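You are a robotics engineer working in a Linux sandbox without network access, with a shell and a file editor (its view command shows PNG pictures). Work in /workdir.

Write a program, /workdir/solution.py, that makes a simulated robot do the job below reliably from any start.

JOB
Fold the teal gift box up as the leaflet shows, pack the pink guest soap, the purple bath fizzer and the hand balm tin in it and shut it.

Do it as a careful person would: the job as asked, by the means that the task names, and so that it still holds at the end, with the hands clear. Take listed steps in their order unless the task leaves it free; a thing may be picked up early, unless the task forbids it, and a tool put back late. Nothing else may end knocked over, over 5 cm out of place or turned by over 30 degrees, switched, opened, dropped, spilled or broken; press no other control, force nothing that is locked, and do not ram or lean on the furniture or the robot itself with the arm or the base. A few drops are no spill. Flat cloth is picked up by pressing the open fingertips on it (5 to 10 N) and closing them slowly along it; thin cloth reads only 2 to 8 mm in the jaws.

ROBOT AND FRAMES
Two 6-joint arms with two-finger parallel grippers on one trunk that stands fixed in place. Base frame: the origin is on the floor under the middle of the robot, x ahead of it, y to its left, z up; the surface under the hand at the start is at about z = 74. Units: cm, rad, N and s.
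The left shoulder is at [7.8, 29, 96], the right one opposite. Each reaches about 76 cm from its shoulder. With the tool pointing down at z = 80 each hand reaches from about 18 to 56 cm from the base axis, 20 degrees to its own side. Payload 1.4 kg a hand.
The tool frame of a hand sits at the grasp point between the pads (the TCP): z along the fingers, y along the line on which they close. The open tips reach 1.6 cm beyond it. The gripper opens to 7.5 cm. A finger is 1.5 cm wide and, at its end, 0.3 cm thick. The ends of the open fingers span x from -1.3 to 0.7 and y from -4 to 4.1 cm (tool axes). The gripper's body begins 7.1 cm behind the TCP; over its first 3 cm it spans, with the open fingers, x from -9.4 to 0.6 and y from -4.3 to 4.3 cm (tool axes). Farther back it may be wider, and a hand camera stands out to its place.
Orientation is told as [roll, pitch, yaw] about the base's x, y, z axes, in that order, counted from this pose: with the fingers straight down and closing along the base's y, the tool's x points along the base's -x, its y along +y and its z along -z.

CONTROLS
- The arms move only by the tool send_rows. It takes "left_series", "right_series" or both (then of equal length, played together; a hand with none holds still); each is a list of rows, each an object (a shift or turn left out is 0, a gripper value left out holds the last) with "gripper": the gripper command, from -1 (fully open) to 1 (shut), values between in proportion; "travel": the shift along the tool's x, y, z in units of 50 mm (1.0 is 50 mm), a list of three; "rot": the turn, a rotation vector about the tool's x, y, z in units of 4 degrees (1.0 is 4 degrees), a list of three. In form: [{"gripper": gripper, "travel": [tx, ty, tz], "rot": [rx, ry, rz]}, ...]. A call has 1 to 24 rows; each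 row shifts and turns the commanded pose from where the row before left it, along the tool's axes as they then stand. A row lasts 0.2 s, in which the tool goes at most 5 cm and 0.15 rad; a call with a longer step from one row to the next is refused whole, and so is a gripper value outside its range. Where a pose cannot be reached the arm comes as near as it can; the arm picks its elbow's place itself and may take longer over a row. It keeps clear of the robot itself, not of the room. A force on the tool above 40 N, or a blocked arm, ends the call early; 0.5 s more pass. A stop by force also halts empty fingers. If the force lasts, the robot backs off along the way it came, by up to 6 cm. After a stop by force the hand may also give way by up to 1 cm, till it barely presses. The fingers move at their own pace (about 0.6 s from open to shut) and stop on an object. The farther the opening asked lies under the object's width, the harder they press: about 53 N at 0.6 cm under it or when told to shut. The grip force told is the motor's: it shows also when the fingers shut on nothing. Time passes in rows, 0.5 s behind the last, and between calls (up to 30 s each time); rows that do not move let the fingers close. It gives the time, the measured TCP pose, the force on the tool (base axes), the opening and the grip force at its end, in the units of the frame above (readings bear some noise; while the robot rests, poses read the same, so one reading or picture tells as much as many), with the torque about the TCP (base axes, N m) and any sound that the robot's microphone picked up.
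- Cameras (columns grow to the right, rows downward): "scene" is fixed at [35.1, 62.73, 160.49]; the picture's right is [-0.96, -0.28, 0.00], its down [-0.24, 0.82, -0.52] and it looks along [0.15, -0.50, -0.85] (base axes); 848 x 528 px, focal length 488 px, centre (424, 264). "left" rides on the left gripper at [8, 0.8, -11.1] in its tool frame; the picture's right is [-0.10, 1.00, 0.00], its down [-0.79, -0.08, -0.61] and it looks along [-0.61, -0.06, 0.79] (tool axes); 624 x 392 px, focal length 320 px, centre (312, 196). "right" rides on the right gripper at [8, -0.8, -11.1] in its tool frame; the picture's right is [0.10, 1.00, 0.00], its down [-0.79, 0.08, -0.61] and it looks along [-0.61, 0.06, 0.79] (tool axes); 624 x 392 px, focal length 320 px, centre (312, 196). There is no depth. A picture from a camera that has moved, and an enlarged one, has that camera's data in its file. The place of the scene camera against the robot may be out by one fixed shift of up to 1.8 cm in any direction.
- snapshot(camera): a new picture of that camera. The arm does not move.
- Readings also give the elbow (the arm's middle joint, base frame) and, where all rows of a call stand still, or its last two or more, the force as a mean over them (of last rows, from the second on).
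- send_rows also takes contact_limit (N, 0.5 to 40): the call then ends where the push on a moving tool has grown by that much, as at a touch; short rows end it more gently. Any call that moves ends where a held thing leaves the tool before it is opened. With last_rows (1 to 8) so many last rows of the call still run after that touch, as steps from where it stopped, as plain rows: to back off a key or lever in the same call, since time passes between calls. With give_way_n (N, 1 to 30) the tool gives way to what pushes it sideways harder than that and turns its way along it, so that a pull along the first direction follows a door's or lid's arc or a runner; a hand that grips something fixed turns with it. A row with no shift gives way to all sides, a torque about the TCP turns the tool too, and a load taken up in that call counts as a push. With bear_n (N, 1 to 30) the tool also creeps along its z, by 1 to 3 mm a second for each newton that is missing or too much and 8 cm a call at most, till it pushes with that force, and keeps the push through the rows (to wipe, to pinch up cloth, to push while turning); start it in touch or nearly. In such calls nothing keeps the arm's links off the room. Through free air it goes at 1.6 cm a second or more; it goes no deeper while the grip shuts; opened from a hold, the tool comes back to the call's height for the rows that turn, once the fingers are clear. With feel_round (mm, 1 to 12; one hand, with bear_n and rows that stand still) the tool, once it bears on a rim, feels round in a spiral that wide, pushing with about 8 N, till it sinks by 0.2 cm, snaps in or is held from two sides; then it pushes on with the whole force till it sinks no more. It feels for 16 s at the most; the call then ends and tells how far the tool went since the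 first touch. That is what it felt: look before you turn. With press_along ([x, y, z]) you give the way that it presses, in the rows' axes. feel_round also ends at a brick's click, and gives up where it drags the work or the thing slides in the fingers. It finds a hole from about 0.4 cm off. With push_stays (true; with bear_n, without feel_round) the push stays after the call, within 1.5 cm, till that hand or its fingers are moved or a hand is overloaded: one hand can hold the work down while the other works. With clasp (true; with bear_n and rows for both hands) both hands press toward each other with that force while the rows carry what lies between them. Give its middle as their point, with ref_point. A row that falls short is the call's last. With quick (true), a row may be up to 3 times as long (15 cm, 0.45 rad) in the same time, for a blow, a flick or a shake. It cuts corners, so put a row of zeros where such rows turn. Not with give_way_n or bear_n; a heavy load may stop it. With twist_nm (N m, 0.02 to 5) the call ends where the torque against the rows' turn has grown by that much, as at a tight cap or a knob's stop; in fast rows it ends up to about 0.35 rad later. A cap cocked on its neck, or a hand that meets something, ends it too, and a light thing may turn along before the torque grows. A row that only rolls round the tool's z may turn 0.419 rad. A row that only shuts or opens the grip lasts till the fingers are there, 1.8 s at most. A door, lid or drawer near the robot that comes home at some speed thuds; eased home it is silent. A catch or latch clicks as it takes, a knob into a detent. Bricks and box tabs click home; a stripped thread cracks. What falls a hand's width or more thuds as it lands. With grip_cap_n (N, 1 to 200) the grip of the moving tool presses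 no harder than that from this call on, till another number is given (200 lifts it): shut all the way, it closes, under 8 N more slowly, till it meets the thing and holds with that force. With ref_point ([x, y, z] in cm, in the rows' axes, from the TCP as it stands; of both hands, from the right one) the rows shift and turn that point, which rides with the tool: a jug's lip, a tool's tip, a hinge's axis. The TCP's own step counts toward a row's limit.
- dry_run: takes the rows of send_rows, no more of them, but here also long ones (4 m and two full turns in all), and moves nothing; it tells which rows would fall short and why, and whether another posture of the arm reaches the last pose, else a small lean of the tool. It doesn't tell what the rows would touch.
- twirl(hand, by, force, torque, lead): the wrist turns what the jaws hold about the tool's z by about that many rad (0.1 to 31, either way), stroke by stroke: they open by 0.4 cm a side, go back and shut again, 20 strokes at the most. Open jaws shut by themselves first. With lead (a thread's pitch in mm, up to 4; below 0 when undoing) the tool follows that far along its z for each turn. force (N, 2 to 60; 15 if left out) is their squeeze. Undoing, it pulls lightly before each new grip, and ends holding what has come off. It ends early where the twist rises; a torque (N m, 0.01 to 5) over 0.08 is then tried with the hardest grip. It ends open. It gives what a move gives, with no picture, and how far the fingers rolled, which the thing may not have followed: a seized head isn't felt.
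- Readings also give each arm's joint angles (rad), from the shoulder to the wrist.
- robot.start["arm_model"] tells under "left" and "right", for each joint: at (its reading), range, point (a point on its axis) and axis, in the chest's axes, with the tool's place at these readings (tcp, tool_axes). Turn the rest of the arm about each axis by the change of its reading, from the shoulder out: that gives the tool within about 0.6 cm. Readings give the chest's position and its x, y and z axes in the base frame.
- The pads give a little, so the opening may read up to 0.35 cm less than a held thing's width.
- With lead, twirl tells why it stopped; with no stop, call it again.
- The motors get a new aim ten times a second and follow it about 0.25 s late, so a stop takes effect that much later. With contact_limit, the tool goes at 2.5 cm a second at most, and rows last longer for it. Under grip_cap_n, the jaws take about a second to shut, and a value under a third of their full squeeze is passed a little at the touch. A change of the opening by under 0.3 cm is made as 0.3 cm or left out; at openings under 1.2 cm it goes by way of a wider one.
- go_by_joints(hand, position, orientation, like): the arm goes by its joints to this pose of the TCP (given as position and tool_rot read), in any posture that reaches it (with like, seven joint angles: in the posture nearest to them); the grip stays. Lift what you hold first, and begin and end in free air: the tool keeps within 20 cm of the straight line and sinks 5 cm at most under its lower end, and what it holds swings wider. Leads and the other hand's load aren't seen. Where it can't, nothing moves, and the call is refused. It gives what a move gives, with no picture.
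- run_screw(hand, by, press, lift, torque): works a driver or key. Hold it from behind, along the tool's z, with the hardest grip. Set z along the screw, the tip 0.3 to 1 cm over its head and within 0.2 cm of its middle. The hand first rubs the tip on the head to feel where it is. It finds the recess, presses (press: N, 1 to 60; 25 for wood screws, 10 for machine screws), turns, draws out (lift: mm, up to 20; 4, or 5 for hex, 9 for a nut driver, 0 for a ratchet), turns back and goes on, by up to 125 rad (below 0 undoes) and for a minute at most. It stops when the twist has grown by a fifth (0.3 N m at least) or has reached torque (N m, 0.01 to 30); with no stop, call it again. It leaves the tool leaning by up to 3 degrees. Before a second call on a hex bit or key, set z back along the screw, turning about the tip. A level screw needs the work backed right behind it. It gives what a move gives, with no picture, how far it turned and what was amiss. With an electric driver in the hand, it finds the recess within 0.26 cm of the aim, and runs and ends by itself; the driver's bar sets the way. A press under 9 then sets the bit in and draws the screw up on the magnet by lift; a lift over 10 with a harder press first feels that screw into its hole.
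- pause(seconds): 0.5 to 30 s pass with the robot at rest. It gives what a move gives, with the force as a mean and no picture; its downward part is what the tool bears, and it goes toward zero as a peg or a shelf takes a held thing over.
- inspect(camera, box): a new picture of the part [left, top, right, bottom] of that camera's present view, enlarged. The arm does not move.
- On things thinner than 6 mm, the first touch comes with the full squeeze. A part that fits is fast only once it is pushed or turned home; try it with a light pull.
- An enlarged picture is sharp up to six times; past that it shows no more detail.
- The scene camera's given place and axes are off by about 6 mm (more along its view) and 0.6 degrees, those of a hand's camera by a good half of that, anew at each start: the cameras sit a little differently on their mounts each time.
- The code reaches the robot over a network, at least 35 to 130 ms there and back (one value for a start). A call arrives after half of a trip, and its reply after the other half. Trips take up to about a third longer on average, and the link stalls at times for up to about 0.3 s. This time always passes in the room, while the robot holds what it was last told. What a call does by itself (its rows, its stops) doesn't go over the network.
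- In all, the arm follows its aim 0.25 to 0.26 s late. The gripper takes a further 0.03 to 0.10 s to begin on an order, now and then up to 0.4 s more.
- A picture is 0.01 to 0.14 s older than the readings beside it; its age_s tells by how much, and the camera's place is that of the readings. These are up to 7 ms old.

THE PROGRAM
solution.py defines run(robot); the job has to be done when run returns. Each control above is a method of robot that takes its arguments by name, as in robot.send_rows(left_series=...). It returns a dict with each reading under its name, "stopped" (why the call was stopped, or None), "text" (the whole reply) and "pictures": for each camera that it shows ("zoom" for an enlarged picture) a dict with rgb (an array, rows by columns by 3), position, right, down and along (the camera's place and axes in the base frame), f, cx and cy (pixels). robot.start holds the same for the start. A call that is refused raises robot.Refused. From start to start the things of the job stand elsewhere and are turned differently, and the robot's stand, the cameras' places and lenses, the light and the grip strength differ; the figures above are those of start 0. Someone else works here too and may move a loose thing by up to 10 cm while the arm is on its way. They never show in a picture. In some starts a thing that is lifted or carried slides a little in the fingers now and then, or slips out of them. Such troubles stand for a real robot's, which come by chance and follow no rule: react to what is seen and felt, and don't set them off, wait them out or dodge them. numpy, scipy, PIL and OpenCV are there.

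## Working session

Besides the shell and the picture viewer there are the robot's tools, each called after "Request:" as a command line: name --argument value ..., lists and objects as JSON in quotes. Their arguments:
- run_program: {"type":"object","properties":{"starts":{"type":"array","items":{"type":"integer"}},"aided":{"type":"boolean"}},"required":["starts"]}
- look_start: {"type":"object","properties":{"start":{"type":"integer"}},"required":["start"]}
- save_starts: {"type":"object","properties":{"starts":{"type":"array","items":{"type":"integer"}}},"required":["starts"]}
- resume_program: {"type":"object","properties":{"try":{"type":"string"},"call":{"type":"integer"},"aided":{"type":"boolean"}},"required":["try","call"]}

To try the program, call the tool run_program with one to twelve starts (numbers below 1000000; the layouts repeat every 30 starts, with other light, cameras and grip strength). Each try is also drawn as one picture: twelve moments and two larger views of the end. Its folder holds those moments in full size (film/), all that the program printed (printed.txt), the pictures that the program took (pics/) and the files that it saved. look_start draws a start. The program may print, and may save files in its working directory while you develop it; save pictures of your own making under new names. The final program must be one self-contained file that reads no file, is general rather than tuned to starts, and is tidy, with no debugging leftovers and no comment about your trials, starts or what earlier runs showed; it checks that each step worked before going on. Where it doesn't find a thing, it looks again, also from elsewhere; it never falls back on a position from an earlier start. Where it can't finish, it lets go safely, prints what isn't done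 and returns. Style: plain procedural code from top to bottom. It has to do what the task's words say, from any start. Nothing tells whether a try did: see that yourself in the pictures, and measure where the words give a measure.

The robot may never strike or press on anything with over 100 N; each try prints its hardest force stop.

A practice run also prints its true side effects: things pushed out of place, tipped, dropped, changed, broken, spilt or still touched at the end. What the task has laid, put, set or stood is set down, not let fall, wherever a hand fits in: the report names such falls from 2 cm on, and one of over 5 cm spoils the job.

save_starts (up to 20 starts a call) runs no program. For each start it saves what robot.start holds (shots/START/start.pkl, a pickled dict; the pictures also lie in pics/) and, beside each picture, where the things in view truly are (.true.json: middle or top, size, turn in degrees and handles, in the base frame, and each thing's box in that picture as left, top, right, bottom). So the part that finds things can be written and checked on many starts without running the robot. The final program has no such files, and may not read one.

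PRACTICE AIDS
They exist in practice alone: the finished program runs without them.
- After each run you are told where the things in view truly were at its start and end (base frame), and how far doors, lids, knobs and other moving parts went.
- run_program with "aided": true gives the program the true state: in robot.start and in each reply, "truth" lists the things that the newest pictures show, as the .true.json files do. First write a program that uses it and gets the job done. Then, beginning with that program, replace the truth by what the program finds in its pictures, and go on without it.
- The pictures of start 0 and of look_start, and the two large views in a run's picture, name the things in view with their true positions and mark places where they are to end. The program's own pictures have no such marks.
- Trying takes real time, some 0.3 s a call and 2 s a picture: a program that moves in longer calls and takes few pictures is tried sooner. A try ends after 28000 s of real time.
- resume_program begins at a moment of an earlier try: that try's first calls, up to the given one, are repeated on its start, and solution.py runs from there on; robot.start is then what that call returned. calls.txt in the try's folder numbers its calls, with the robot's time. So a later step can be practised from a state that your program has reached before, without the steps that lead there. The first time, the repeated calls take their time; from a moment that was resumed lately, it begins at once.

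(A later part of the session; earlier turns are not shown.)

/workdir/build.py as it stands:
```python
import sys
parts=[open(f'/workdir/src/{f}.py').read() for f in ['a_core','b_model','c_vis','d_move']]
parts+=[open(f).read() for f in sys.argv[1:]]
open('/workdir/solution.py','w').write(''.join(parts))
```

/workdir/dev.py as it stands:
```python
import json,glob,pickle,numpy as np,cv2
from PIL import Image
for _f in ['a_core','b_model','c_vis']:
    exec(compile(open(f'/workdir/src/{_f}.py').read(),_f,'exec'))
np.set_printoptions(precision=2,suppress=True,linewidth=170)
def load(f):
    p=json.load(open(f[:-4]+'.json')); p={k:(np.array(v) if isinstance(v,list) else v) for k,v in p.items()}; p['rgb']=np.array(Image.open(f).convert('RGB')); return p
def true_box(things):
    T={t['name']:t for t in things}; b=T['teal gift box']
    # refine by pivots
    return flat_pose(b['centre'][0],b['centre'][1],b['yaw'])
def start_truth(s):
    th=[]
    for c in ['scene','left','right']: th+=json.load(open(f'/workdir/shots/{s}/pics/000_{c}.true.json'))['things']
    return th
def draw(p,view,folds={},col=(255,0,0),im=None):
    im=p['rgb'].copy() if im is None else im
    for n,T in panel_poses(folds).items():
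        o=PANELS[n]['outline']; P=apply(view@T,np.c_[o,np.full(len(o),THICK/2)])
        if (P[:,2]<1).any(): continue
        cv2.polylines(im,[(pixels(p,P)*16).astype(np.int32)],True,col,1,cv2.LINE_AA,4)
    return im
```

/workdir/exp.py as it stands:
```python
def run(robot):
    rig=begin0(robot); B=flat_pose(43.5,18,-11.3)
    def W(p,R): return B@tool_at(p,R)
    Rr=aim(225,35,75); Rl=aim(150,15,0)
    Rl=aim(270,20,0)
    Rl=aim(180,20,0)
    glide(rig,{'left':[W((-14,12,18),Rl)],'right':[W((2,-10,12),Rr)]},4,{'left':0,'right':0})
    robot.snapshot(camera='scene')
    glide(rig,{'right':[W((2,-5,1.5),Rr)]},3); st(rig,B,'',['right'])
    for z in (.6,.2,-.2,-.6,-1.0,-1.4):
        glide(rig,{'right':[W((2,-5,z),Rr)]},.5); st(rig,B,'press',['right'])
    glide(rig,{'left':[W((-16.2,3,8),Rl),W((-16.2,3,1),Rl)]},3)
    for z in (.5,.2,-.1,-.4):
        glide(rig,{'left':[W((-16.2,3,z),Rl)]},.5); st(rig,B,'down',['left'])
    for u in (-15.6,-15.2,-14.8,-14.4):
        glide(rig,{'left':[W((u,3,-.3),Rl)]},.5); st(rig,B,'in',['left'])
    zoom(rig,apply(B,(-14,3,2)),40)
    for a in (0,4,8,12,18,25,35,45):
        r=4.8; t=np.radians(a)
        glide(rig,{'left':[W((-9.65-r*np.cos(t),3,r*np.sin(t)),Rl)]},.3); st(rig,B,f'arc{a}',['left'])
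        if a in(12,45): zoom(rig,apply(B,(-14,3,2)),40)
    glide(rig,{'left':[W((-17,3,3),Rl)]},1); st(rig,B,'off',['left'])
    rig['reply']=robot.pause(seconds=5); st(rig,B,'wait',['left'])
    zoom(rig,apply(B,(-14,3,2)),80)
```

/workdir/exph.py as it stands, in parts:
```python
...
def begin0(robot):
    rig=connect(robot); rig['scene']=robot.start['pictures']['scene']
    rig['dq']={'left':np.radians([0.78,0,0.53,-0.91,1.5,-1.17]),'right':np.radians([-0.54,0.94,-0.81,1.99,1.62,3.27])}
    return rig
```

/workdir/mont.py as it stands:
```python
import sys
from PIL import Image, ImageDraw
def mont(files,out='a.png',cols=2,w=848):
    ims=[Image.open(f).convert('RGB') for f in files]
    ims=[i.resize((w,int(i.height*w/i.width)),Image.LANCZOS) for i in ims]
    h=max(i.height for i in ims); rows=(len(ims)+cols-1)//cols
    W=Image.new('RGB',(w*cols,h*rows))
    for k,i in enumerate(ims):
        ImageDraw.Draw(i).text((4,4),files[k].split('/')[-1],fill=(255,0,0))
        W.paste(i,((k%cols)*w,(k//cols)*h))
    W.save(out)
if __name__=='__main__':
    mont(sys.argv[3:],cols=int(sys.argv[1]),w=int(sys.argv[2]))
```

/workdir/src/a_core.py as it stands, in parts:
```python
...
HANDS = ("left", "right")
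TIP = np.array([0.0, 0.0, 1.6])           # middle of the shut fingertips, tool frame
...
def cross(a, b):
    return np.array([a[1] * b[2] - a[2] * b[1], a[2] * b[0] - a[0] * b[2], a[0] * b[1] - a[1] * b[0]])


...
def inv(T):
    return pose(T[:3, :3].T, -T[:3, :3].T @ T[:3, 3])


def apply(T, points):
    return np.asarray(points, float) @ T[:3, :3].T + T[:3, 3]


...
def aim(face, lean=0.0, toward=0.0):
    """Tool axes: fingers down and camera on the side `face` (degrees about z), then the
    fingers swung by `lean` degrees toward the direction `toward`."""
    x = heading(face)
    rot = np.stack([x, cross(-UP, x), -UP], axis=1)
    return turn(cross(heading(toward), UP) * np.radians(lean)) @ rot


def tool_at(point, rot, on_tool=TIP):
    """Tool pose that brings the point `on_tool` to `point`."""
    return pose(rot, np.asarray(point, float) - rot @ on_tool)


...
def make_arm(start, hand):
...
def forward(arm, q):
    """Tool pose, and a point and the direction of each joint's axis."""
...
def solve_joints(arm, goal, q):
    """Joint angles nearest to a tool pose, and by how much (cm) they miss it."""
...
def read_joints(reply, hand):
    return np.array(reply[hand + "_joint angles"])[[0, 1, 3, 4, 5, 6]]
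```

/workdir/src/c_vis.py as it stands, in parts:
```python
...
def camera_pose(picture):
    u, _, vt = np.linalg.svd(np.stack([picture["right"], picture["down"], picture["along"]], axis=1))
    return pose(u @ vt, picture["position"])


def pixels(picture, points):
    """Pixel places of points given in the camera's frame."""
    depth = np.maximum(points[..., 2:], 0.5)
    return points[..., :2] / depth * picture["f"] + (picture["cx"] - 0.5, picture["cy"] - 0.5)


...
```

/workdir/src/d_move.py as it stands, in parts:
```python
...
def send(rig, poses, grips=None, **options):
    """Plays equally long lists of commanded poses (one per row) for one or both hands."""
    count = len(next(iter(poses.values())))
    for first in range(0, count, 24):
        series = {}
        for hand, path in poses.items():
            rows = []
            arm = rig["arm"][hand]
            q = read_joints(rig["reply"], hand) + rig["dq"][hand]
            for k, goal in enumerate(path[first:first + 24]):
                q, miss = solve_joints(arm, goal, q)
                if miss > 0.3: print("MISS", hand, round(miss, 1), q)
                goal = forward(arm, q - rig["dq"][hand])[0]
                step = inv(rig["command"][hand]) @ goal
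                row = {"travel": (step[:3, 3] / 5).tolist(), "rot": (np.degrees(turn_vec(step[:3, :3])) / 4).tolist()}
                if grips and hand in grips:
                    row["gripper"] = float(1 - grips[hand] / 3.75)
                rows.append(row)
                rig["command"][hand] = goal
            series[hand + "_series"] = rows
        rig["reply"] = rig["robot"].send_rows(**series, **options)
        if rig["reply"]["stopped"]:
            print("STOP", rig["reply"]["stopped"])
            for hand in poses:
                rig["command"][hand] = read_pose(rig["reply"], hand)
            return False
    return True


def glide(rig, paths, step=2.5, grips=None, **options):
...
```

View /workdir/a.png

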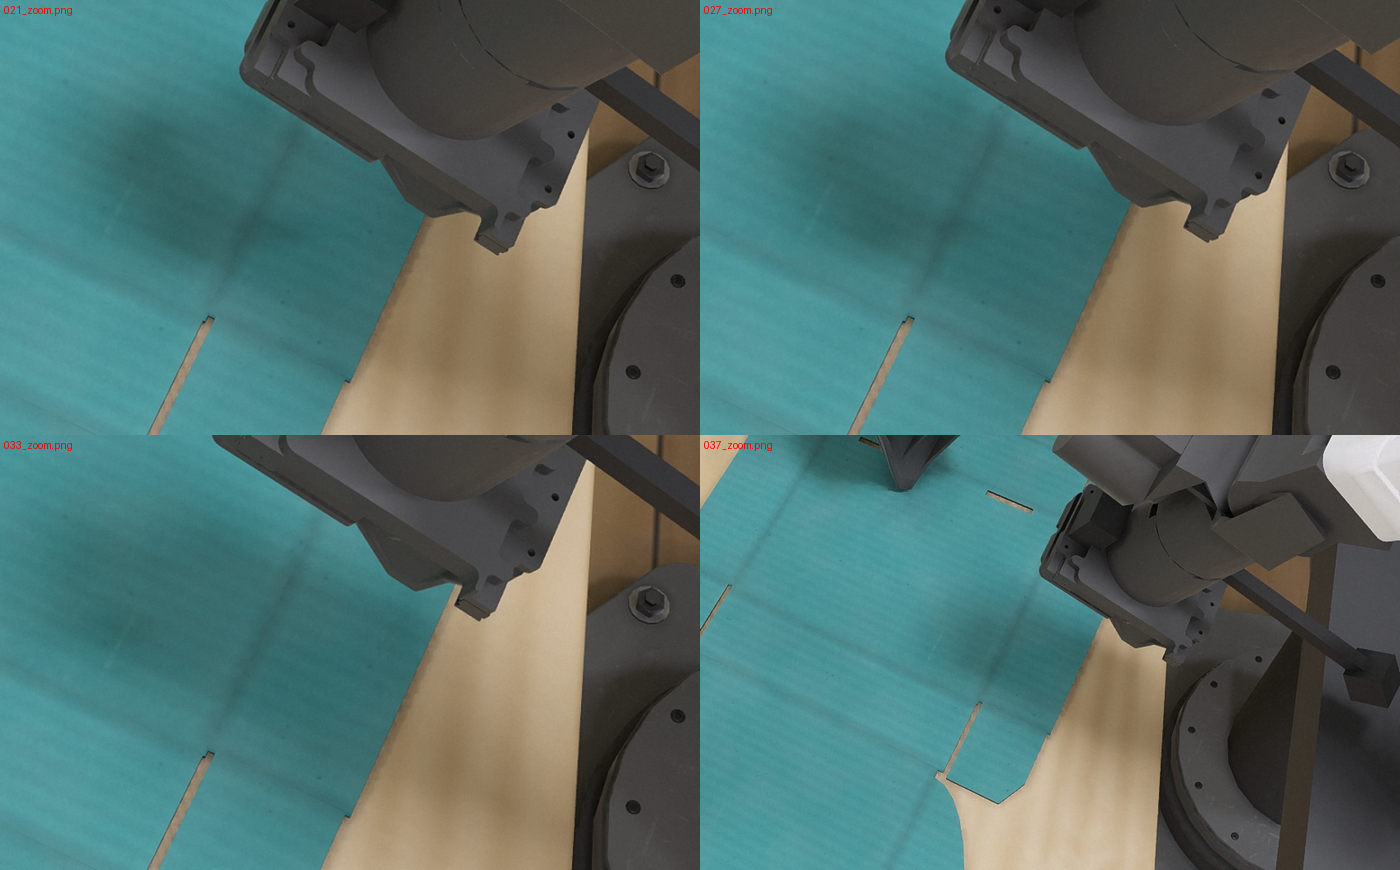

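```bash
cd /workdir; cat > plat.py <<'E'
from dev import *
ims=[]
for s in (0,3,10,16,7,13):
    p=pickle.load(open(f'shots/{s}/start.pkl','rb'))['pictures']['scene']; im=np.clip(p['rgb']*1.5,0,255).astype('u1')
    V=inv(camera_pose(p))
    x0,x1,y,z0,z1=-12,15,42,85.3,89.3
    for z in (z0,z1):
        P=np.array([(x0,-y,z),(x1,-y,z),(x1,y,z),(x0,y,z)],float)
        cv2.polylines(im,[pixels(p,apply(V,P)).astype(np.int32)],True,(255,0,0) if z==z1 else (0,255,0),1)
    ims.append(im)
Image.fromarray(np.vstack([np.hstack(ims[i:i+2]) for i in (0,2,4)])).resize((1400,1308)).save('a.png')
E
python3 plat.py
```

```text
(no output)
```

View /workdir/a.png

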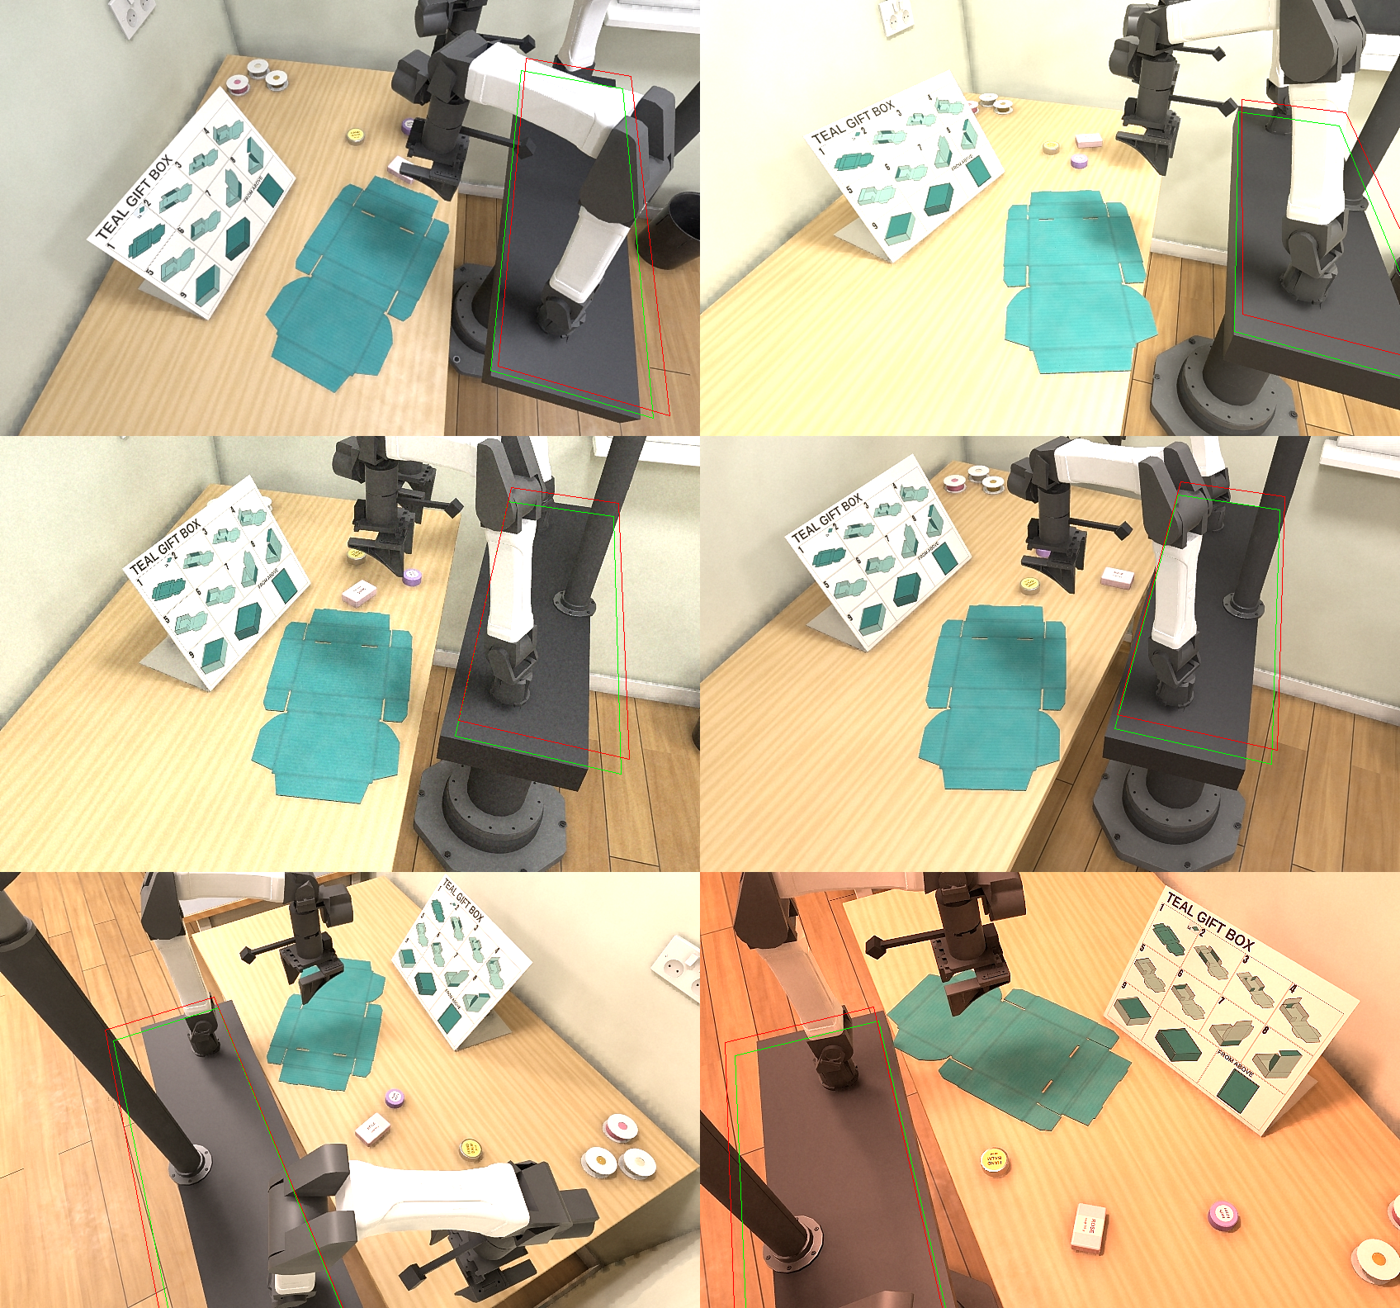

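```bash
cd /workdir; python3 - <<'E'
import re
s=open('src/d_move.py').read()
s=s.replace('''        if rig["reply"]["stopped"]:
            print("STOP", rig["reply"]["stopped"])''','''        if rig["reply"]["stopped"] or "short" in rig["reply"]["text"]:
            print("STOP", [l for l in rig["reply"]["text"].split("\\n") if "short" in l or "stop" in l])''')
open('src/d_move.py','w').write(s)
s=open('exp.py').read()
s=s.replace("Rl=aim(180,20,0)","Rl=aim(110,10,0)").replace("for z in (.6,.2,-.2,-.6,-1.0,-1.4)","for z in (-1.4,-2.4)").replace("Rr=aim(225,35,75)","Rr=aim(240,30,50)").replace('(2,-10,12)','(4,-10,12)').replace('(2,-5,','(5,-5,')
open('exp.py','w').write(s)
E
python3 build.py exph.py exp.py
```

```text
(no output)
```

Request:
run_program --starts '[0]' --aided true

```text
start 0: the program ran to its end; ended at 32 s after 28 calls; force stops 0; side effects: wb box is still touched; picture: runs/007_start0/film.png
truly, at the start (base frame, cm): teal gift box middle [43.5, 18.0, 74.1], turned -11.0 degrees; pink guest soap middle [41.5, -5.8, 75.2], turned 159.0 degrees; teal gift box inside top [43.5, 18.2, 74.3], turned -11.0 degrees; purple bath fizzer middle [43.3, -21.9, 75.1], turned -155.0 degrees; hand balm tin middle [57.3, -14.0, 75.0], turned -154.0 degrees; teal gift box left front ear middle [29.3, 9.9, 74.1], turned to -0.0 degrees (shut 90.0, open 0.0); teal gift box left side middle [31.4, 20.4, 74.1], turned to 0.0 degrees (shut 90.0, open 0.0); teal gift box front wall middle [41.4, 7.4, 74.1], turned to -0.0 degrees (shut 90.0, open 0.0); teal gift box wall top middle [40.8, 4.5, 74.1], turned to -0.0 degrees (shut 90.0, open 0.0); teal gift box inner wall middle [40.2, 1.6, 74.1], turned to -0.0 degrees (shut 90.0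, open 0.0); teal gift box left back ear middle [33.6, 31.0, 74.1], turned to 0.0 degrees (shut 90.0, open 0.0); teal gift box back wall middle [45.6, 28.6, 74.1], turned to -0.0 degrees (shut 90.0, open 0.0); teal gift box right front ear middle [53.5, 5.0, 74.1], turned to -0.0 degrees (shut 90.0, open 0.0); teal gift box right side middle [55.6, 15.6, 74.1], turned to 0.0 degrees (shut 90.0, open 0.0); teal gift box left lid wing middle [36.7, 41.3, 74.1], turned to 0.0 degrees (shut 90.0, open 0.0); teal gift box lid middle [47.7, 38.7, 74.1], turned to 0.0 degrees (shut 90.0, open 0.0)
truly, at the end (base frame, cm): teal gift box middle [44.0, 18.5, 74.1], turned -11.0 degrees; pink guest soap middle [41.5, -5.8, 75.2], turned 159.0 degrees; teal gift box inside top [44.0, 18.7, 74.3], turned -11.0 degrees; purple bath fizzer middle [43.3, -21.9, 75.1], turned -155.0 degrees; hand balm tin middle [57.3, -14.0, 75.0], turned -154.0 degrees; teal gift box front wall middle [42.0, 7.9, 74.2], turned to 0.0 degrees (shut 90.0, open 0.0); teal gift box left side middle [31.9, 20.8, 74.2], turned to 0.0 degrees (shut 90.0, open 0.0); teal gift box right side middle [56.1, 16.2, 74.2], turned to 0.0 degrees (shut 90.0, open 0.0); teal gift box right front ear middle [54.1, 5.7, 74.2], turned to 0.0 degrees (shut 90.0, open 0.0); teal gift box wall top middle [41.4, 4.9, 74.2], turned to -0.0 degrees (shut 90.0, open 0.0); teal gift box left back ear middle [33.9, 31.3, 74.2], turned to 0.0 degrees (shut 90.0, open 0.0); teal gift box inner wall middle [40.9, 2.0, 74.2], turned to -0.0 degrees (shut 90.0, open 0.0); teal gift box left front ear middle [29.9, 10.2, 74.2], turned to 0.0 degrees (shut 90.0, open 0.0); teal gift box back wall middle [46.0, 29.1, 74.1], turned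 to -0.0 degrees (shut 90.0, open 0.0); teal gift box right back ear middle [58.1, 26.8, 74.2], turned to 0.0 degrees (shut 90.0, open 0.0); teal gift box left lid wing middle [36.9, 41.7, 74.2], turned to 0.0 degrees (shut 90.0, open 0.0)
truly, parts that move: teal gift box left front ear turns from 90 (shut) to 0 (open) degrees: -0 at the start, -0 to -0 on the way, 0 at the end; teal gift box left side turns from 90 (shut) to 0 (open) degrees: 0 at the start, 0 to 0 on the way, 0 at the end; teal gift box front wall turns from 90 (shut) to 0 (open) degrees: -0 at the start, -0 to -0 on the way, 0 at the end; teal gift box wall top turns from 90 (shut) to 0 (open) degrees: -0 at the start, -0 to -0 on the way, -0 at the end; teal gift box inner wall turns from 90 (shut) to 0 (open) degrees: -0 at the start, -0 to -0 on the way, -0 at the end; teal gift box left back ear turns from 90 (shut) to 0 (open) degrees: 0 at the start, 0 to 0 on the way, 0 at the end; teal gift box back wall turns from 90 (shut) to 0 (open) degrees: -0 at the start, -0 to -0 on the way, -0 at the end; teal gift box right front ear turns from 90 (shut) to 0 (open) degrees: -0 at the start, -0 to -0 on the way, 0 at the end
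```

```bash
cd /workdir; R=$(ls -d runs/* | tail -1); cat $R/log.txt; python3 mont.py 2 600 $R/pics/*zoom.png
```

```text
4  R[ 4.99 -5.12  1.71] c[ 5.  -5.   1.5] F[ -6 -11   2] box[0.  0.  0.1] -11 t0 
6 press R[ 5.32 -4.72  0.43] c[ 5.  -5.  -1.4] F[-3 -3  7] box[0.16 0.24 0.1 ] -11 t0 
7 press R[ 5.55 -4.19  0.42] c[ 5.  -5.  -2.4] F[2 4 5] box[0.29 0.57 0.1 ] -11 t0 
11 down L[-16.14   2.98   0.67] c[-16.2   3.    0.5] F[0 1 0] box[0.39 0.59 0.1 ] -11 t0 
12 down L[-16.14   3.02   0.29] c[-16.21   3.     0.2 ] F[-2  1  3] box[0.39 0.59 0.1 ] -11 t0 
12 down L[-16.11   2.93  -0.  ] c[-16.2   3.   -0.1] F[1 1 1] box[0.39 0.59 0.1 ] -11 t0 
13 down L[-16.09   2.89  -0.15] c[-16.21   3.    -0.39] F[-1  0  6] box[0.39 0.59 0.1 ] -11 t0 
14 in L[-15.9    2.94  -0.08] c[-15.6   3.   -0.3] F[-1  1  3] box[0.39 0.59 0.1 ] -11 t0 
15 in L[-15.91   2.96  -0.15] c[-15.2    3.01  -0.3 ] F[-5  0  3] box[0.39 0.59 0.2 ] -11 t0 
16 in L[-15.89   2.97  -0.16] c[-14.8    3.02  -0.29] F[-4 -2  6] box[0.39 0.59 0.1 ] -11 t0 
16 in L[-15.85   2.99  -0.17] c[-14.4   3.   -0.3] F[-5 -2  6] box[0.39 0.59 0.1 ] -11 t0 
18 arc0 L[-15.84   2.96  -0.14] c[-14.45   3.    -0.  ] F[-1 -2 -2] box[0.39 0.59 0.1 ] -11 t0 
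18 arc4 L[-15.41   2.98   0.04] c[-14.44   3.     0.35] F[-3 -2  0] box[0.39 0.59 0.1 ] -11 t0 
20 arc8 L[-14.84   2.87   0.44] c[-14.41   3.     0.67] F[-1  0  0] box[0.39 0.59 0.1 ] -11 t0 
20 arc12 L[-14.59   2.85   0.78] c[-14.35   3.     1.  ] F[ 1  0 -1] box[0.39 0.59 0.1 ] -11 t0 
22 arc18 L[-14.48   2.88   1.32] c[-14.22   3.     1.48] F[ 1 -2  0] box[0.39 0.59 0.1 ] -11 t0 
22 arc25 L[-14.22   2.88   1.78] c[-14.     3.     2.03] F[-1 -2 -1] box[0.39 0.59 0.1 ] -11 t0 
24 arc35 L[-13.82   2.87   2.52] c[-13.59   3.     2.76] F[-1 -1 -2] box[0.39 0.59 0.1 ] -11 t0 
25 arc45 L[-13.27   2.91   3.19] c[-13.05   3.     3.4 ] F[ 0  0 -2] box[0.39 0.59 0.1 ] -11 t0 
26 off L[-17.08   2.98   3.  ] c[-17.     3.01   2.99] F[ 3  1 -1] box[0.39 0.59 0.1 ] -11 t0 
32 wait L[-17.08   2.99   2.99] c[-17.     3.01   2.99] F[ 1  1 -1] box[0.39 0.59 0.1 ] -11 t0 
```

View /workdir/a.png

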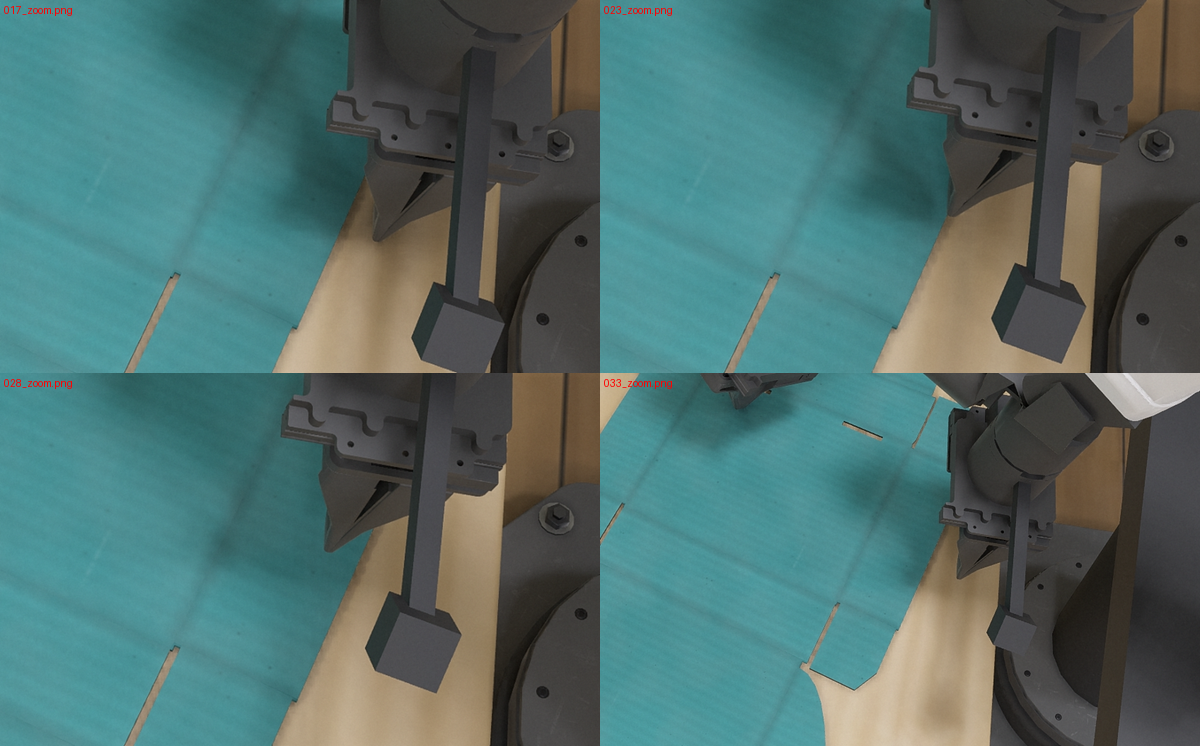

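```bash
cd /workdir; cat > stiff.py <<'E'
from dev import *
for run in ['004_start0','004_start18','004_start2']:
  data,st=pickle.load(open(f'runs/{run}/data.pkl','rb'))
  for H in HANDS:
    D=[];TAU=[]
    for hand,T,r,p in data:
        if hand!=H: continue
        arm=make_arm(st,hand); q=read_joints(r,hand); qc,_=solve_joints(arm,T,q)
        F,pts,ax=forward(arm,q)
        tau=np.cross(ax,F[:3,3]-pts)@np.array(r[hand+'_force'])/100+ax@np.array(r[hand+'_ft_torque'])
        D.append(qc-q);TAU.append(-tau)
    D=np.array(D);TAU=np.array(TAU)
    Dm=D-D.mean(0);Tm=TAU-TAU.mean(0)
    print(run,H,'k',(Dm*Tm).sum(0)/(Dm*Dm).sum(0),'corr',(Dm*Tm).sum(0)/np.sqrt((Dm*Dm).sum(0)*(Tm*Tm).sum(0)),'|tau|',np.abs(TAU).mean(0),'|d|mrad',np.abs(D).mean(0)*1000)
E
python3 stiff.py
```

```text
004_start0 left k [  35.03  -51.18  181.5  -174.      1.29   21.97] corr [ 0.35 -0.57  0.62 -0.69  0.06  0.36] |tau| [0.28 0.59 1.79 1.41 0.08 0.18] |d|mrad [3.34 7.24 5.6  5.94 3.3  2.76]
004_start0 right k [ 55.68 -71.22  76.44 -95.26  -4.15   5.85] corr [ 0.38 -0.62  0.47 -0.61 -0.13  0.16] |tau| [0.4  1.   2.05 1.72 0.09 0.17] |d|mrad [ 2.63  7.9  10.77  9.21  3.31  5.37]
004_start18 left k [  6.17  10.53 -18.99 -10.8   11.63  14.3 ] corr [ 0.07  0.12 -0.06 -0.05  0.47  0.47] |tau| [0.28 0.67 1.75 1.27 0.1  0.16] |d|mrad [3.47 6.16 4.47 5.67 4.21 4.77]
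004_start18 right k [113.1  -71.36 113.09 -92.04  -1.06  16.15] corr [ 0.66 -0.71  0.55 -0.38 -0.05  0.27] |tau| [0.44 0.97 2.22 1.66 0.1  0.19] |d|mrad [2.47 8.41 8.67 5.75 4.53 3.68]
004_start2 left k [-18.65 -27.37  89.57 -64.07   1.98  -0.53] corr [-0.23 -0.34  0.43 -0.35  0.08 -0.02] |tau| [0.21 0.44 1.41 1.08 0.11 0.11] |d|mrad [3.08 6.51 6.   6.16 4.64 4.58]
004_start2 right k [  -9.4   -82.    153.6  -140.15    0.91   38.98] corr [-0.06 -0.72  0.85 -0.83  0.02  0.66] |tau| [0.46 0.92 2.13 1.72 0.13 0.2 ] |d|mrad [ 3.25  7.47 10.06  8.83  3.26  4.11]
```

```bash
cd /workdir; cat > exp.py <<'E'

def run(robot):
    rig=begin0(robot); D=[]
    P={'left':np.array([33,52,74.]),'right':np.array([36,-33,74.])}
    for k,(Rl,Rr) in enumerate(((aim(180),aim(120,0,0)),(aim(180,30,20),aim(200,30,70)))):
        R={'left':Rl,'right':Rr}
        def go(d,step=.6):
            glide(rig,{h:[tool_at(P[h]+d,R[h])] for h in HANDS},step,{'left':0,'right':0})
            r=robot.pause(seconds=.5)
            for h in HANDS: D.append((k,h,d,rig['command'][h],{a:b for a,b in r.items() if a not in('pictures','truth')}))
        go([0,0,12],4); go([0,0,1],2)
        for d in ([0,0,.3],[0,0,-.3],[0,0,-.8],[0,0,-1.5],[.8,0,-1.5],[1.6,0,-1.5],[-.8,0,-1.5],[-1.6,0,-1.5],[0,0,-1.5],[0,1,-1.5],[0,2,-1.5],[0,-1,-1.5],[0,-2,-1.5],[0,0,-1.5],[0,0,-2.2],[0,0,-.8],[0,0,-.3],[0,0,.5]): go(d)
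        go([0,0,12],4)
    pickle.dump(D,open('data.pkl','wb'))
E
python3 build.py exph.py exp.py
cat > stiff.py <<'E'
from dev import *
import sys
D=pickle.load(open(sorted(glob.glob('runs/*'))[-1]+'/data.pkl','rb')); st=pickle.load(open('shots/0/start.pkl','rb'))
A=[];T=[]
for k in (0,1):
  for H in HANDS:
    arm=make_arm(st,H)
    for kk,h,d,C,r in D:
        if kk!=k or h!=H: continue
        q=read_joints(r,h); qc,_=solve_joints(arm,C,q); F,pts,ax=forward(arm,q)
        f=np.array(r[h+'_mean force']); tau=np.cross(ax,apply(F,TIP)-pts)@f/100
        if d[2]<0: A.append(qc-q);T.append(-tau)
        if k==0 and H=='left' or k==1 and H=='right': print(k,h[0],d,apply(F,TIP),f,((qc-q)*1000).astype(int),-tau)
A=np.array(A);T=np.array(T)
for j in range(6):
    c=np.polyfit(T[:,j],A[:,j],1); print(j,1/c[0],c[1],np.corrcoef(A[:,j],T[:,j])[0,1])
E
```

```text
(no output)
```

Request:
run_program --starts '[0]'

```text
start 0: the program ran to its end; ended at 95 s after 84 calls; force stops 0; side effects: none; picture: runs/008_start0/film.png
truly, at the start (base frame, cm): teal gift box middle [43.5, 18.0, 74.1], turned -11.0 degrees; pink guest soap middle [41.5, -5.8, 75.2], turned 159.0 degrees; teal gift box inside top [43.5, 18.2, 74.3], turned -11.0 degrees; purple bath fizzer middle [43.3, -21.9, 75.1], turned -155.0 degrees; hand balm tin middle [57.3, -14.0, 75.0], turned -154.0 degrees; teal gift box left front ear middle [29.3, 9.9, 74.1], turned to -0.0 degrees (shut 90.0, open 0.0); teal gift box left side middle [31.4, 20.4, 74.1], turned to 0.0 degrees (shut 90.0, open 0.0); teal gift box front wall middle [41.4, 7.4, 74.1], turned to -0.0 degrees (shut 90.0, open 0.0); teal gift box wall top middle [40.8, 4.5, 74.1], turned to -0.0 degrees (shut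 90.0, open 0.0); teal gift box inner wall middle [40.2, 1.6, 74.1], turned to -0.0 degrees (shut 90.0, open 0.0); teal gift box left back ear middle [33.6, 31.0, 74.1], turned to 0.0 degrees (shut 90.0, open 0.0); teal gift box back wall middle [45.6, 28.6, 74.1], turned to -0.0 degrees (shut 90.0, open 0.0); teal gift box right front ear middle [53.5, 5.0, 74.1], turned to -0.0 degrees (shut 90.0, open 0.0); teal gift box right side middle [55.6, 15.6, 74.1], turned to 0.0 degrees (shut 90.0, open 0.0); teal gift box left lid wing middle [36.7, 41.3, 74.1], turned to 0.0 degrees (shut 90.0, open 0.0); teal gift box lid middle [47.7, 38.7, 74.1], turned to 0.0 degrees (shut 90.0, open 0.0)
truly, at the end (base frame, cm): teal gift box middle [43.5, 18.0, 74.1], turned -11.0 degrees; pink guest soap middle [41.5, -5.8, 75.2], turned 159.0 degrees; teal gift box inside top [43.5, 18.2, 74.3], turned -11.0 degrees; purple bath fizzer middle [43.3, -21.9, 75.1], turned -155.0 degrees; hand balm tin middle [57.3, -14.0, 75.0], turned -154.0 degrees; teal gift box left lid wing middle [36.7, 41.3, 74.1], turned to 0.0 degrees (shut 90.0, open 0.0); teal gift box lid flap middle [49.6, 48.4, 74.1], turned to 0.0 degrees (shut 90.0, open 0.0); teal gift box lid middle [47.7, 38.7, 74.1], turned to 0.0 degrees (shut 90.0, open 0.0); teal gift box left back ear middle [33.6, 31.0, 74.1], turned to 0.0 degrees (shut 90.0, open 0.0); teal gift box back wall middle [45.6, 28.6, 74.1], turned to -0.0 degrees (shut 90.0, open 0.0); teal gift box right lid wing middle [58.8, 36.8, 74.1], turned to 0.0 degrees (shut 90.0, open 0.0); teal gift box left side middle [31.4, 20.4, 74.1], turned to 0.0 degrees (shut 90.0, open 0.0); teal gift box inner wall middle [40.2, 1.6, 74.1], turned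 to -0.0 degrees (shut 90.0, open 0.0); teal gift box right back ear middle [57.7, 26.1, 74.1], turned to 0.0 degrees (shut 90.0, open 0.0); teal gift box wall top middle [40.8, 4.5, 74.1], turned to -0.0 degrees (shut 90.0, open 0.0); teal gift box front wall middle [41.4, 7.4, 74.1], turned to -0.0 degrees (shut 90.0, open 0.0)
truly, parts that move: teal gift box left front ear turns from 90 (shut) to 0 (open) degrees: -0 at the start, -0 to -0 on the way, -0 at the end; teal gift box left side turns from 90 (shut) to 0 (open) degrees: 0 at the start, 0 to 0 on the way, 0 at the end; teal gift box front wall turns from 90 (shut) to 0 (open) degrees: -0 at the start, -0 to -0 on the way, -0 at the end; teal gift box wall top turns from 90 (shut) to 0 (open) degrees: -0 at the start, -0 to -0 on the way, -0 at the end; teal gift box inner wall turns from 90 (shut) to 0 (open) degrees: -0 at the start, -0 to -0 on the way, -0 at the end; teal gift box left back ear turns from 90 (shut) to 0 (open) degrees: 0 at the start, 0 to 0 on the way, 0 at the end; teal gift box back wall turns from 90 (shut) to 0 (open) degrees: -0 at the start, -0 to -0 on the way, -0 at the end; teal gift box right front ear turns from 90 (shut) to 0 (open) degrees: -0 at the start, -0 to -0 on the way, -0 at the end
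```

```bash
cd /workdir; python3 stiff.py
```

```text
0 l [0, 0, 12] [32.74 51.66 86.24] [ 0.25 -0.56  0.22] [-4  5 -7 -1 -7 -6] [-0.2   0.06  0.   -0.04  0.11 -0.03]
0 l [0, 0, 1] [32.92 51.98 75.43] [0.01 0.14 0.65] [ 0  9 -3 -1 -7 -1] [ 0.04  0.23  0.14 -0.   -0.03  0.01]
0 l [0, 0, 0.3] [33.05 52.07 74.81] [-0.24 -0.18  0.76] [ 0 10  0 -1 -7 -1] [ 0.    0.19 -0.   -0.1  -0.01 -0.01]
0 l [0, 0, -0.3] [32.89 51.96 74.22] [ 0.01 -0.29  0.57] [ 0 13 -5 -2 -7 -1] [-0.08  0.15  0.02 -0.06  0.03 -0.01]
0 l [0, 0, -0.8] [32.9  51.97 74.07] [-0.11 -0.46  3.7 ] [  0  21  -2 -13  -7  -1] [-0.1   1.13  0.42 -0.23 -0.02 -0.02]
0 l [0, 0, -1.5] [32.96 52.01 74.03] [-1.57 -1.81  7.53] [  0  37   1 -32  -7  -1] [-0.14  1.95  0.19 -0.87 -0.06 -0.08]
0 l [0.8, 0, -1.5] [33.01 51.91 74.  ] [-3.09 -1.28  6.85] [  6  34  -1 -51 -12   3] [ 0.33  1.53 -0.32 -1.13 -0.28 -0.06]
0 l [1.6, 0, -1.5] [33.02 51.85 74.03] [-4.19 -1.18  6.05] [ 10  34  -7 -67 -24   5] [ 0.6   1.08 -0.81 -1.34 -0.4  -0.05]
0 l [-0.8, 0, -1.5] [32.87 52.1  74.05] [ 2.75 -0.48  8.46] [-10  32  15 -27 -10 -13] [-0.74  3.2   2.16  0.22  0.18 -0.03]
0 l [-1.6, 0, -1.5] [32.78 52.06 74.04] [ 3.4  -0.79  8.38] [-15  34  17 -12   5 -16] [-0.96  3.23  2.32  0.35  0.33 -0.04]
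0 l [0, 0, -1.5] [32.97 51.95 74.05] [-1.58 -1.5   6.77] [  2  36   4 -38   1   0] [-0.06  1.74  0.14 -0.81 -0.08 -0.07]
0 l [0, 1, -1.5] [32.88 52.17 74.07] [-0.34 -3.03  8.25] [-12  39  -4 -46   1 -15] [-0.74  2.25  0.4  -0.87  0.25 -0.14]
0 l [0, 2, -1.5] [32.83 52.2  74.06] [-0.75 -4.98  8.52] [-18  34   0 -73  29 -21] [-1.17  2.   -0.22 -1.33  0.52 -0.24]
0 l [0, -1, -1.5] [33.03 51.82 74.02] [0.72 1.99 7.16] [  6  31  13 -27 -26   6] [ 0.38  2.72  1.85  0.2  -0.39  0.09]
0 l [0, -2, -1.5] [33.   51.73 73.99] [-0.83  2.29  5.75] [ 11  28  17 -13 -59  16] [ 0.8   2.    1.16 -0.02 -0.6   0.11]
0 l [0, 0, -1.5] [32.85 51.98 74.  ] [-1.97 -2.19  7.92] [ -7  34   2 -36 -24  -8] [-0.15  1.95  0.01 -1.04 -0.07 -0.09]
0 l [0, 0, -2.2] [32.84 52.07 73.96] [-2.5  -3.46 12.36] [ -5  51   6 -56 -24  -6] [-0.38  3.15  0.2  -1.51 -0.05 -0.15]
0 l [0, 0, -0.8] [32.89 52.04 74.07] [-0.15 -0.8   4.06] [ -5  16   4 -19 -21  -6] [-0.18  1.2   0.38 -0.3   0.01 -0.04]
0 l [0, 0, -0.3] [32.9  52.05 74.14] [ 0.6  -0.29  2.09] [ -5   6   1  -5 -21  -6] [-0.21  0.75  0.46  0.    0.06 -0.01]
0 l [0, 0, 0.5] [32.71 51.82 74.28] [ 0.58 -0.09 -1.1 ] [ -4 -10  -2   4 -15  -5] [-0.15 -0.27  0.01  0.15  0.1  -0.  ]
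0 l [0, 0, 12] [32.77 51.82 85.95] [ 0.42 -0.44 -0.77] [ -5  -4  -5   4 -15  -6] [-0.21 -0.24 -0.13  0.05  0.13 -0.02]
1 r [0, 0, 12] [ 36.84 -32.62  86.2 ] [-1.09  1.18 -0.25] [-2  4 -3  7 -3 -3] [-0.34 -0.21 -0.55 -0.34  0.12 -0.06]
1 r [0, 0, 1] [ 36.93 -32.65  75.39] [ 0.88 -0.49  0.68] [-2  4  1 -1 -3 -2] [0.13 0.4  0.53 0.23 0.01 0.02]
1 r [0, 0, 0.3] [ 36.9  -32.64  74.71] [0.04 0.02 1.15] [-2  4  2 -3 -3 -2] [-0.01  0.33  0.18 -0.01  0.09 -0.02]
1 r [0, 0, -0.3] [ 36.94 -32.72  74.31] [-0.74 -0.46  2.47] [ 0 10  2 -8 -3 -2] [ 0.16  0.58  0.1  -0.19  0.06 -0.04]
1 r [0, 0, -0.8] [ 36.93 -32.68  74.23] [-2.56 -0.4   6.49] [  0  22   4 -23  -1  -2] [ 0.19  1.33 -0.1  -0.7   0.26 -0.14]
1 r [0, 0, -1.5] [ 36.98 -32.6   74.19] [-3.87 -1.05 10.95] [  6  38   7 -45  15  -5] [ 0.43  2.36  0.05 -1.04  0.44 -0.22]
1 r [0.8, 0, -1.5] [ 37.03 -32.53  74.19] [-3.84 -2.26 10.02] [ 11  37   2 -67  15  -5] [ 0.8   2.19  0.07 -0.98  0.18 -0.16]
1 r [1.6, 0, -1.5] [ 37.05 -32.52  74.12] [-5.36 -3.35 11.31] [ 16  34   0 -90   8 -11] [ 1.17  2.31 -0.28 -1.36  0.   -0.18]
1 r [-0.8, 0, -1.5] [ 36.93 -32.64  74.23] [ 1.61 -1.85  8.94] [  5  31  23 -36  24 -16] [ 0.53  2.98  2.19  0.36  0.45 -0.05]
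1 r [-1.6, 0, -1.5] [ 36.91 -32.7   74.24] [ 1.67 -1.93  9.7 ] [  3  28  29 -13  34 -14] [ 0.55  3.2   2.37  0.42  0.51 -0.05]
1 r [0, 0, -1.5] [ 36.96 -32.56  74.21] [-3.46 -1.52  9.65] [ 15  34   8 -45  33  -5] [ 0.56  2.11  0.1  -0.88  0.32 -0.18]
1 r [0, 1, -1.5] [ 36.96 -32.46  74.21] [-2.01 -6.24 13.13] [ 25  35  21 -62   0  -2] [ 1.98  3.7   1.85 -0.25 -0.18 -0.02]
1 r [0, 2, -1.5] [ 36.94 -32.35  74.16] [-2.33 -8.07 14.46] [ 32  42  22 -66 -38   4] [ 2.55  4.11  2.13 -0.18 -0.5   0.04]
1 r [0, -1, -1.5] [ 36.97 -32.83  74.21] [-1.77  0.81  8.59] [ -1  30   7 -45  41 -24] [-0.2   1.99  0.31 -0.69  0.7  -0.21]
1 r [0, -2, -1.5] [ 36.93 -33.01  74.19] [-1.47  3.45  6.14] [-11  23   4 -45  68 -29] [-1.02  1.15 -0.33 -0.82  0.95 -0.26]
1 r [0, 0, -1.5] [ 36.93 -32.61  74.18] [-0.49 -4.17 10.55] [ 17  27  17 -58  33  -7] [ 1.3   3.16  1.82 -0.04  0.11 -0.04]
1 r [0, 0, -2.2] [ 36.93 -32.6   74.12] [-3.16 -3.94 14.56] [ 17  47  18 -80  33 -10] [ 1.3   3.72  1.22 -0.76  0.32 -0.17]
1 r [0, 0, -0.8] [ 36.95 -32.58  74.23] [ 1.36 -2.78  5.58] [ 11   8  16 -35  24 -10] [0.83 2.04 1.72 0.4  0.04 0.03]
1 r [0, 0, -0.3] [ 36.95 -32.6   74.3 ] [ 1.78 -2.37  1.77] [  9  -3  13 -19  20 -10] [ 0.69  1.03  1.32  0.56 -0.16  0.09]
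1 r [0, 0, 0.5] [ 37.05 -32.56  74.69] [ 1.43 -0.99 -0.76] [  4 -10   8   2  15  -5] [ 0.27  0.14  0.62  0.42 -0.15  0.08]
1 r [0, 0, 12] [ 36.87 -32.43  85.92] [ 0.1  -0.19 -0.97] [  1 -11  -1   9  14  -5] [ 0.06 -0.26 -0.15  0.06 -0.1   0.02]
0 72.14410470014407 -0.0004969616058424489 0.9653549628471767
1 84.73164309965279 0.0036680945848470603 0.8875182324566475
2 105.79012088778572 0.002060904818854622 0.895791249034808
3 32.86044875277526 -0.028584417795684106 0.6951951029548621
4 16.094735655267495 -0.003224858601122326 0.8269068794068214
5 11.851509034530208 0.0005830215960309474 0.7620258326335266
```

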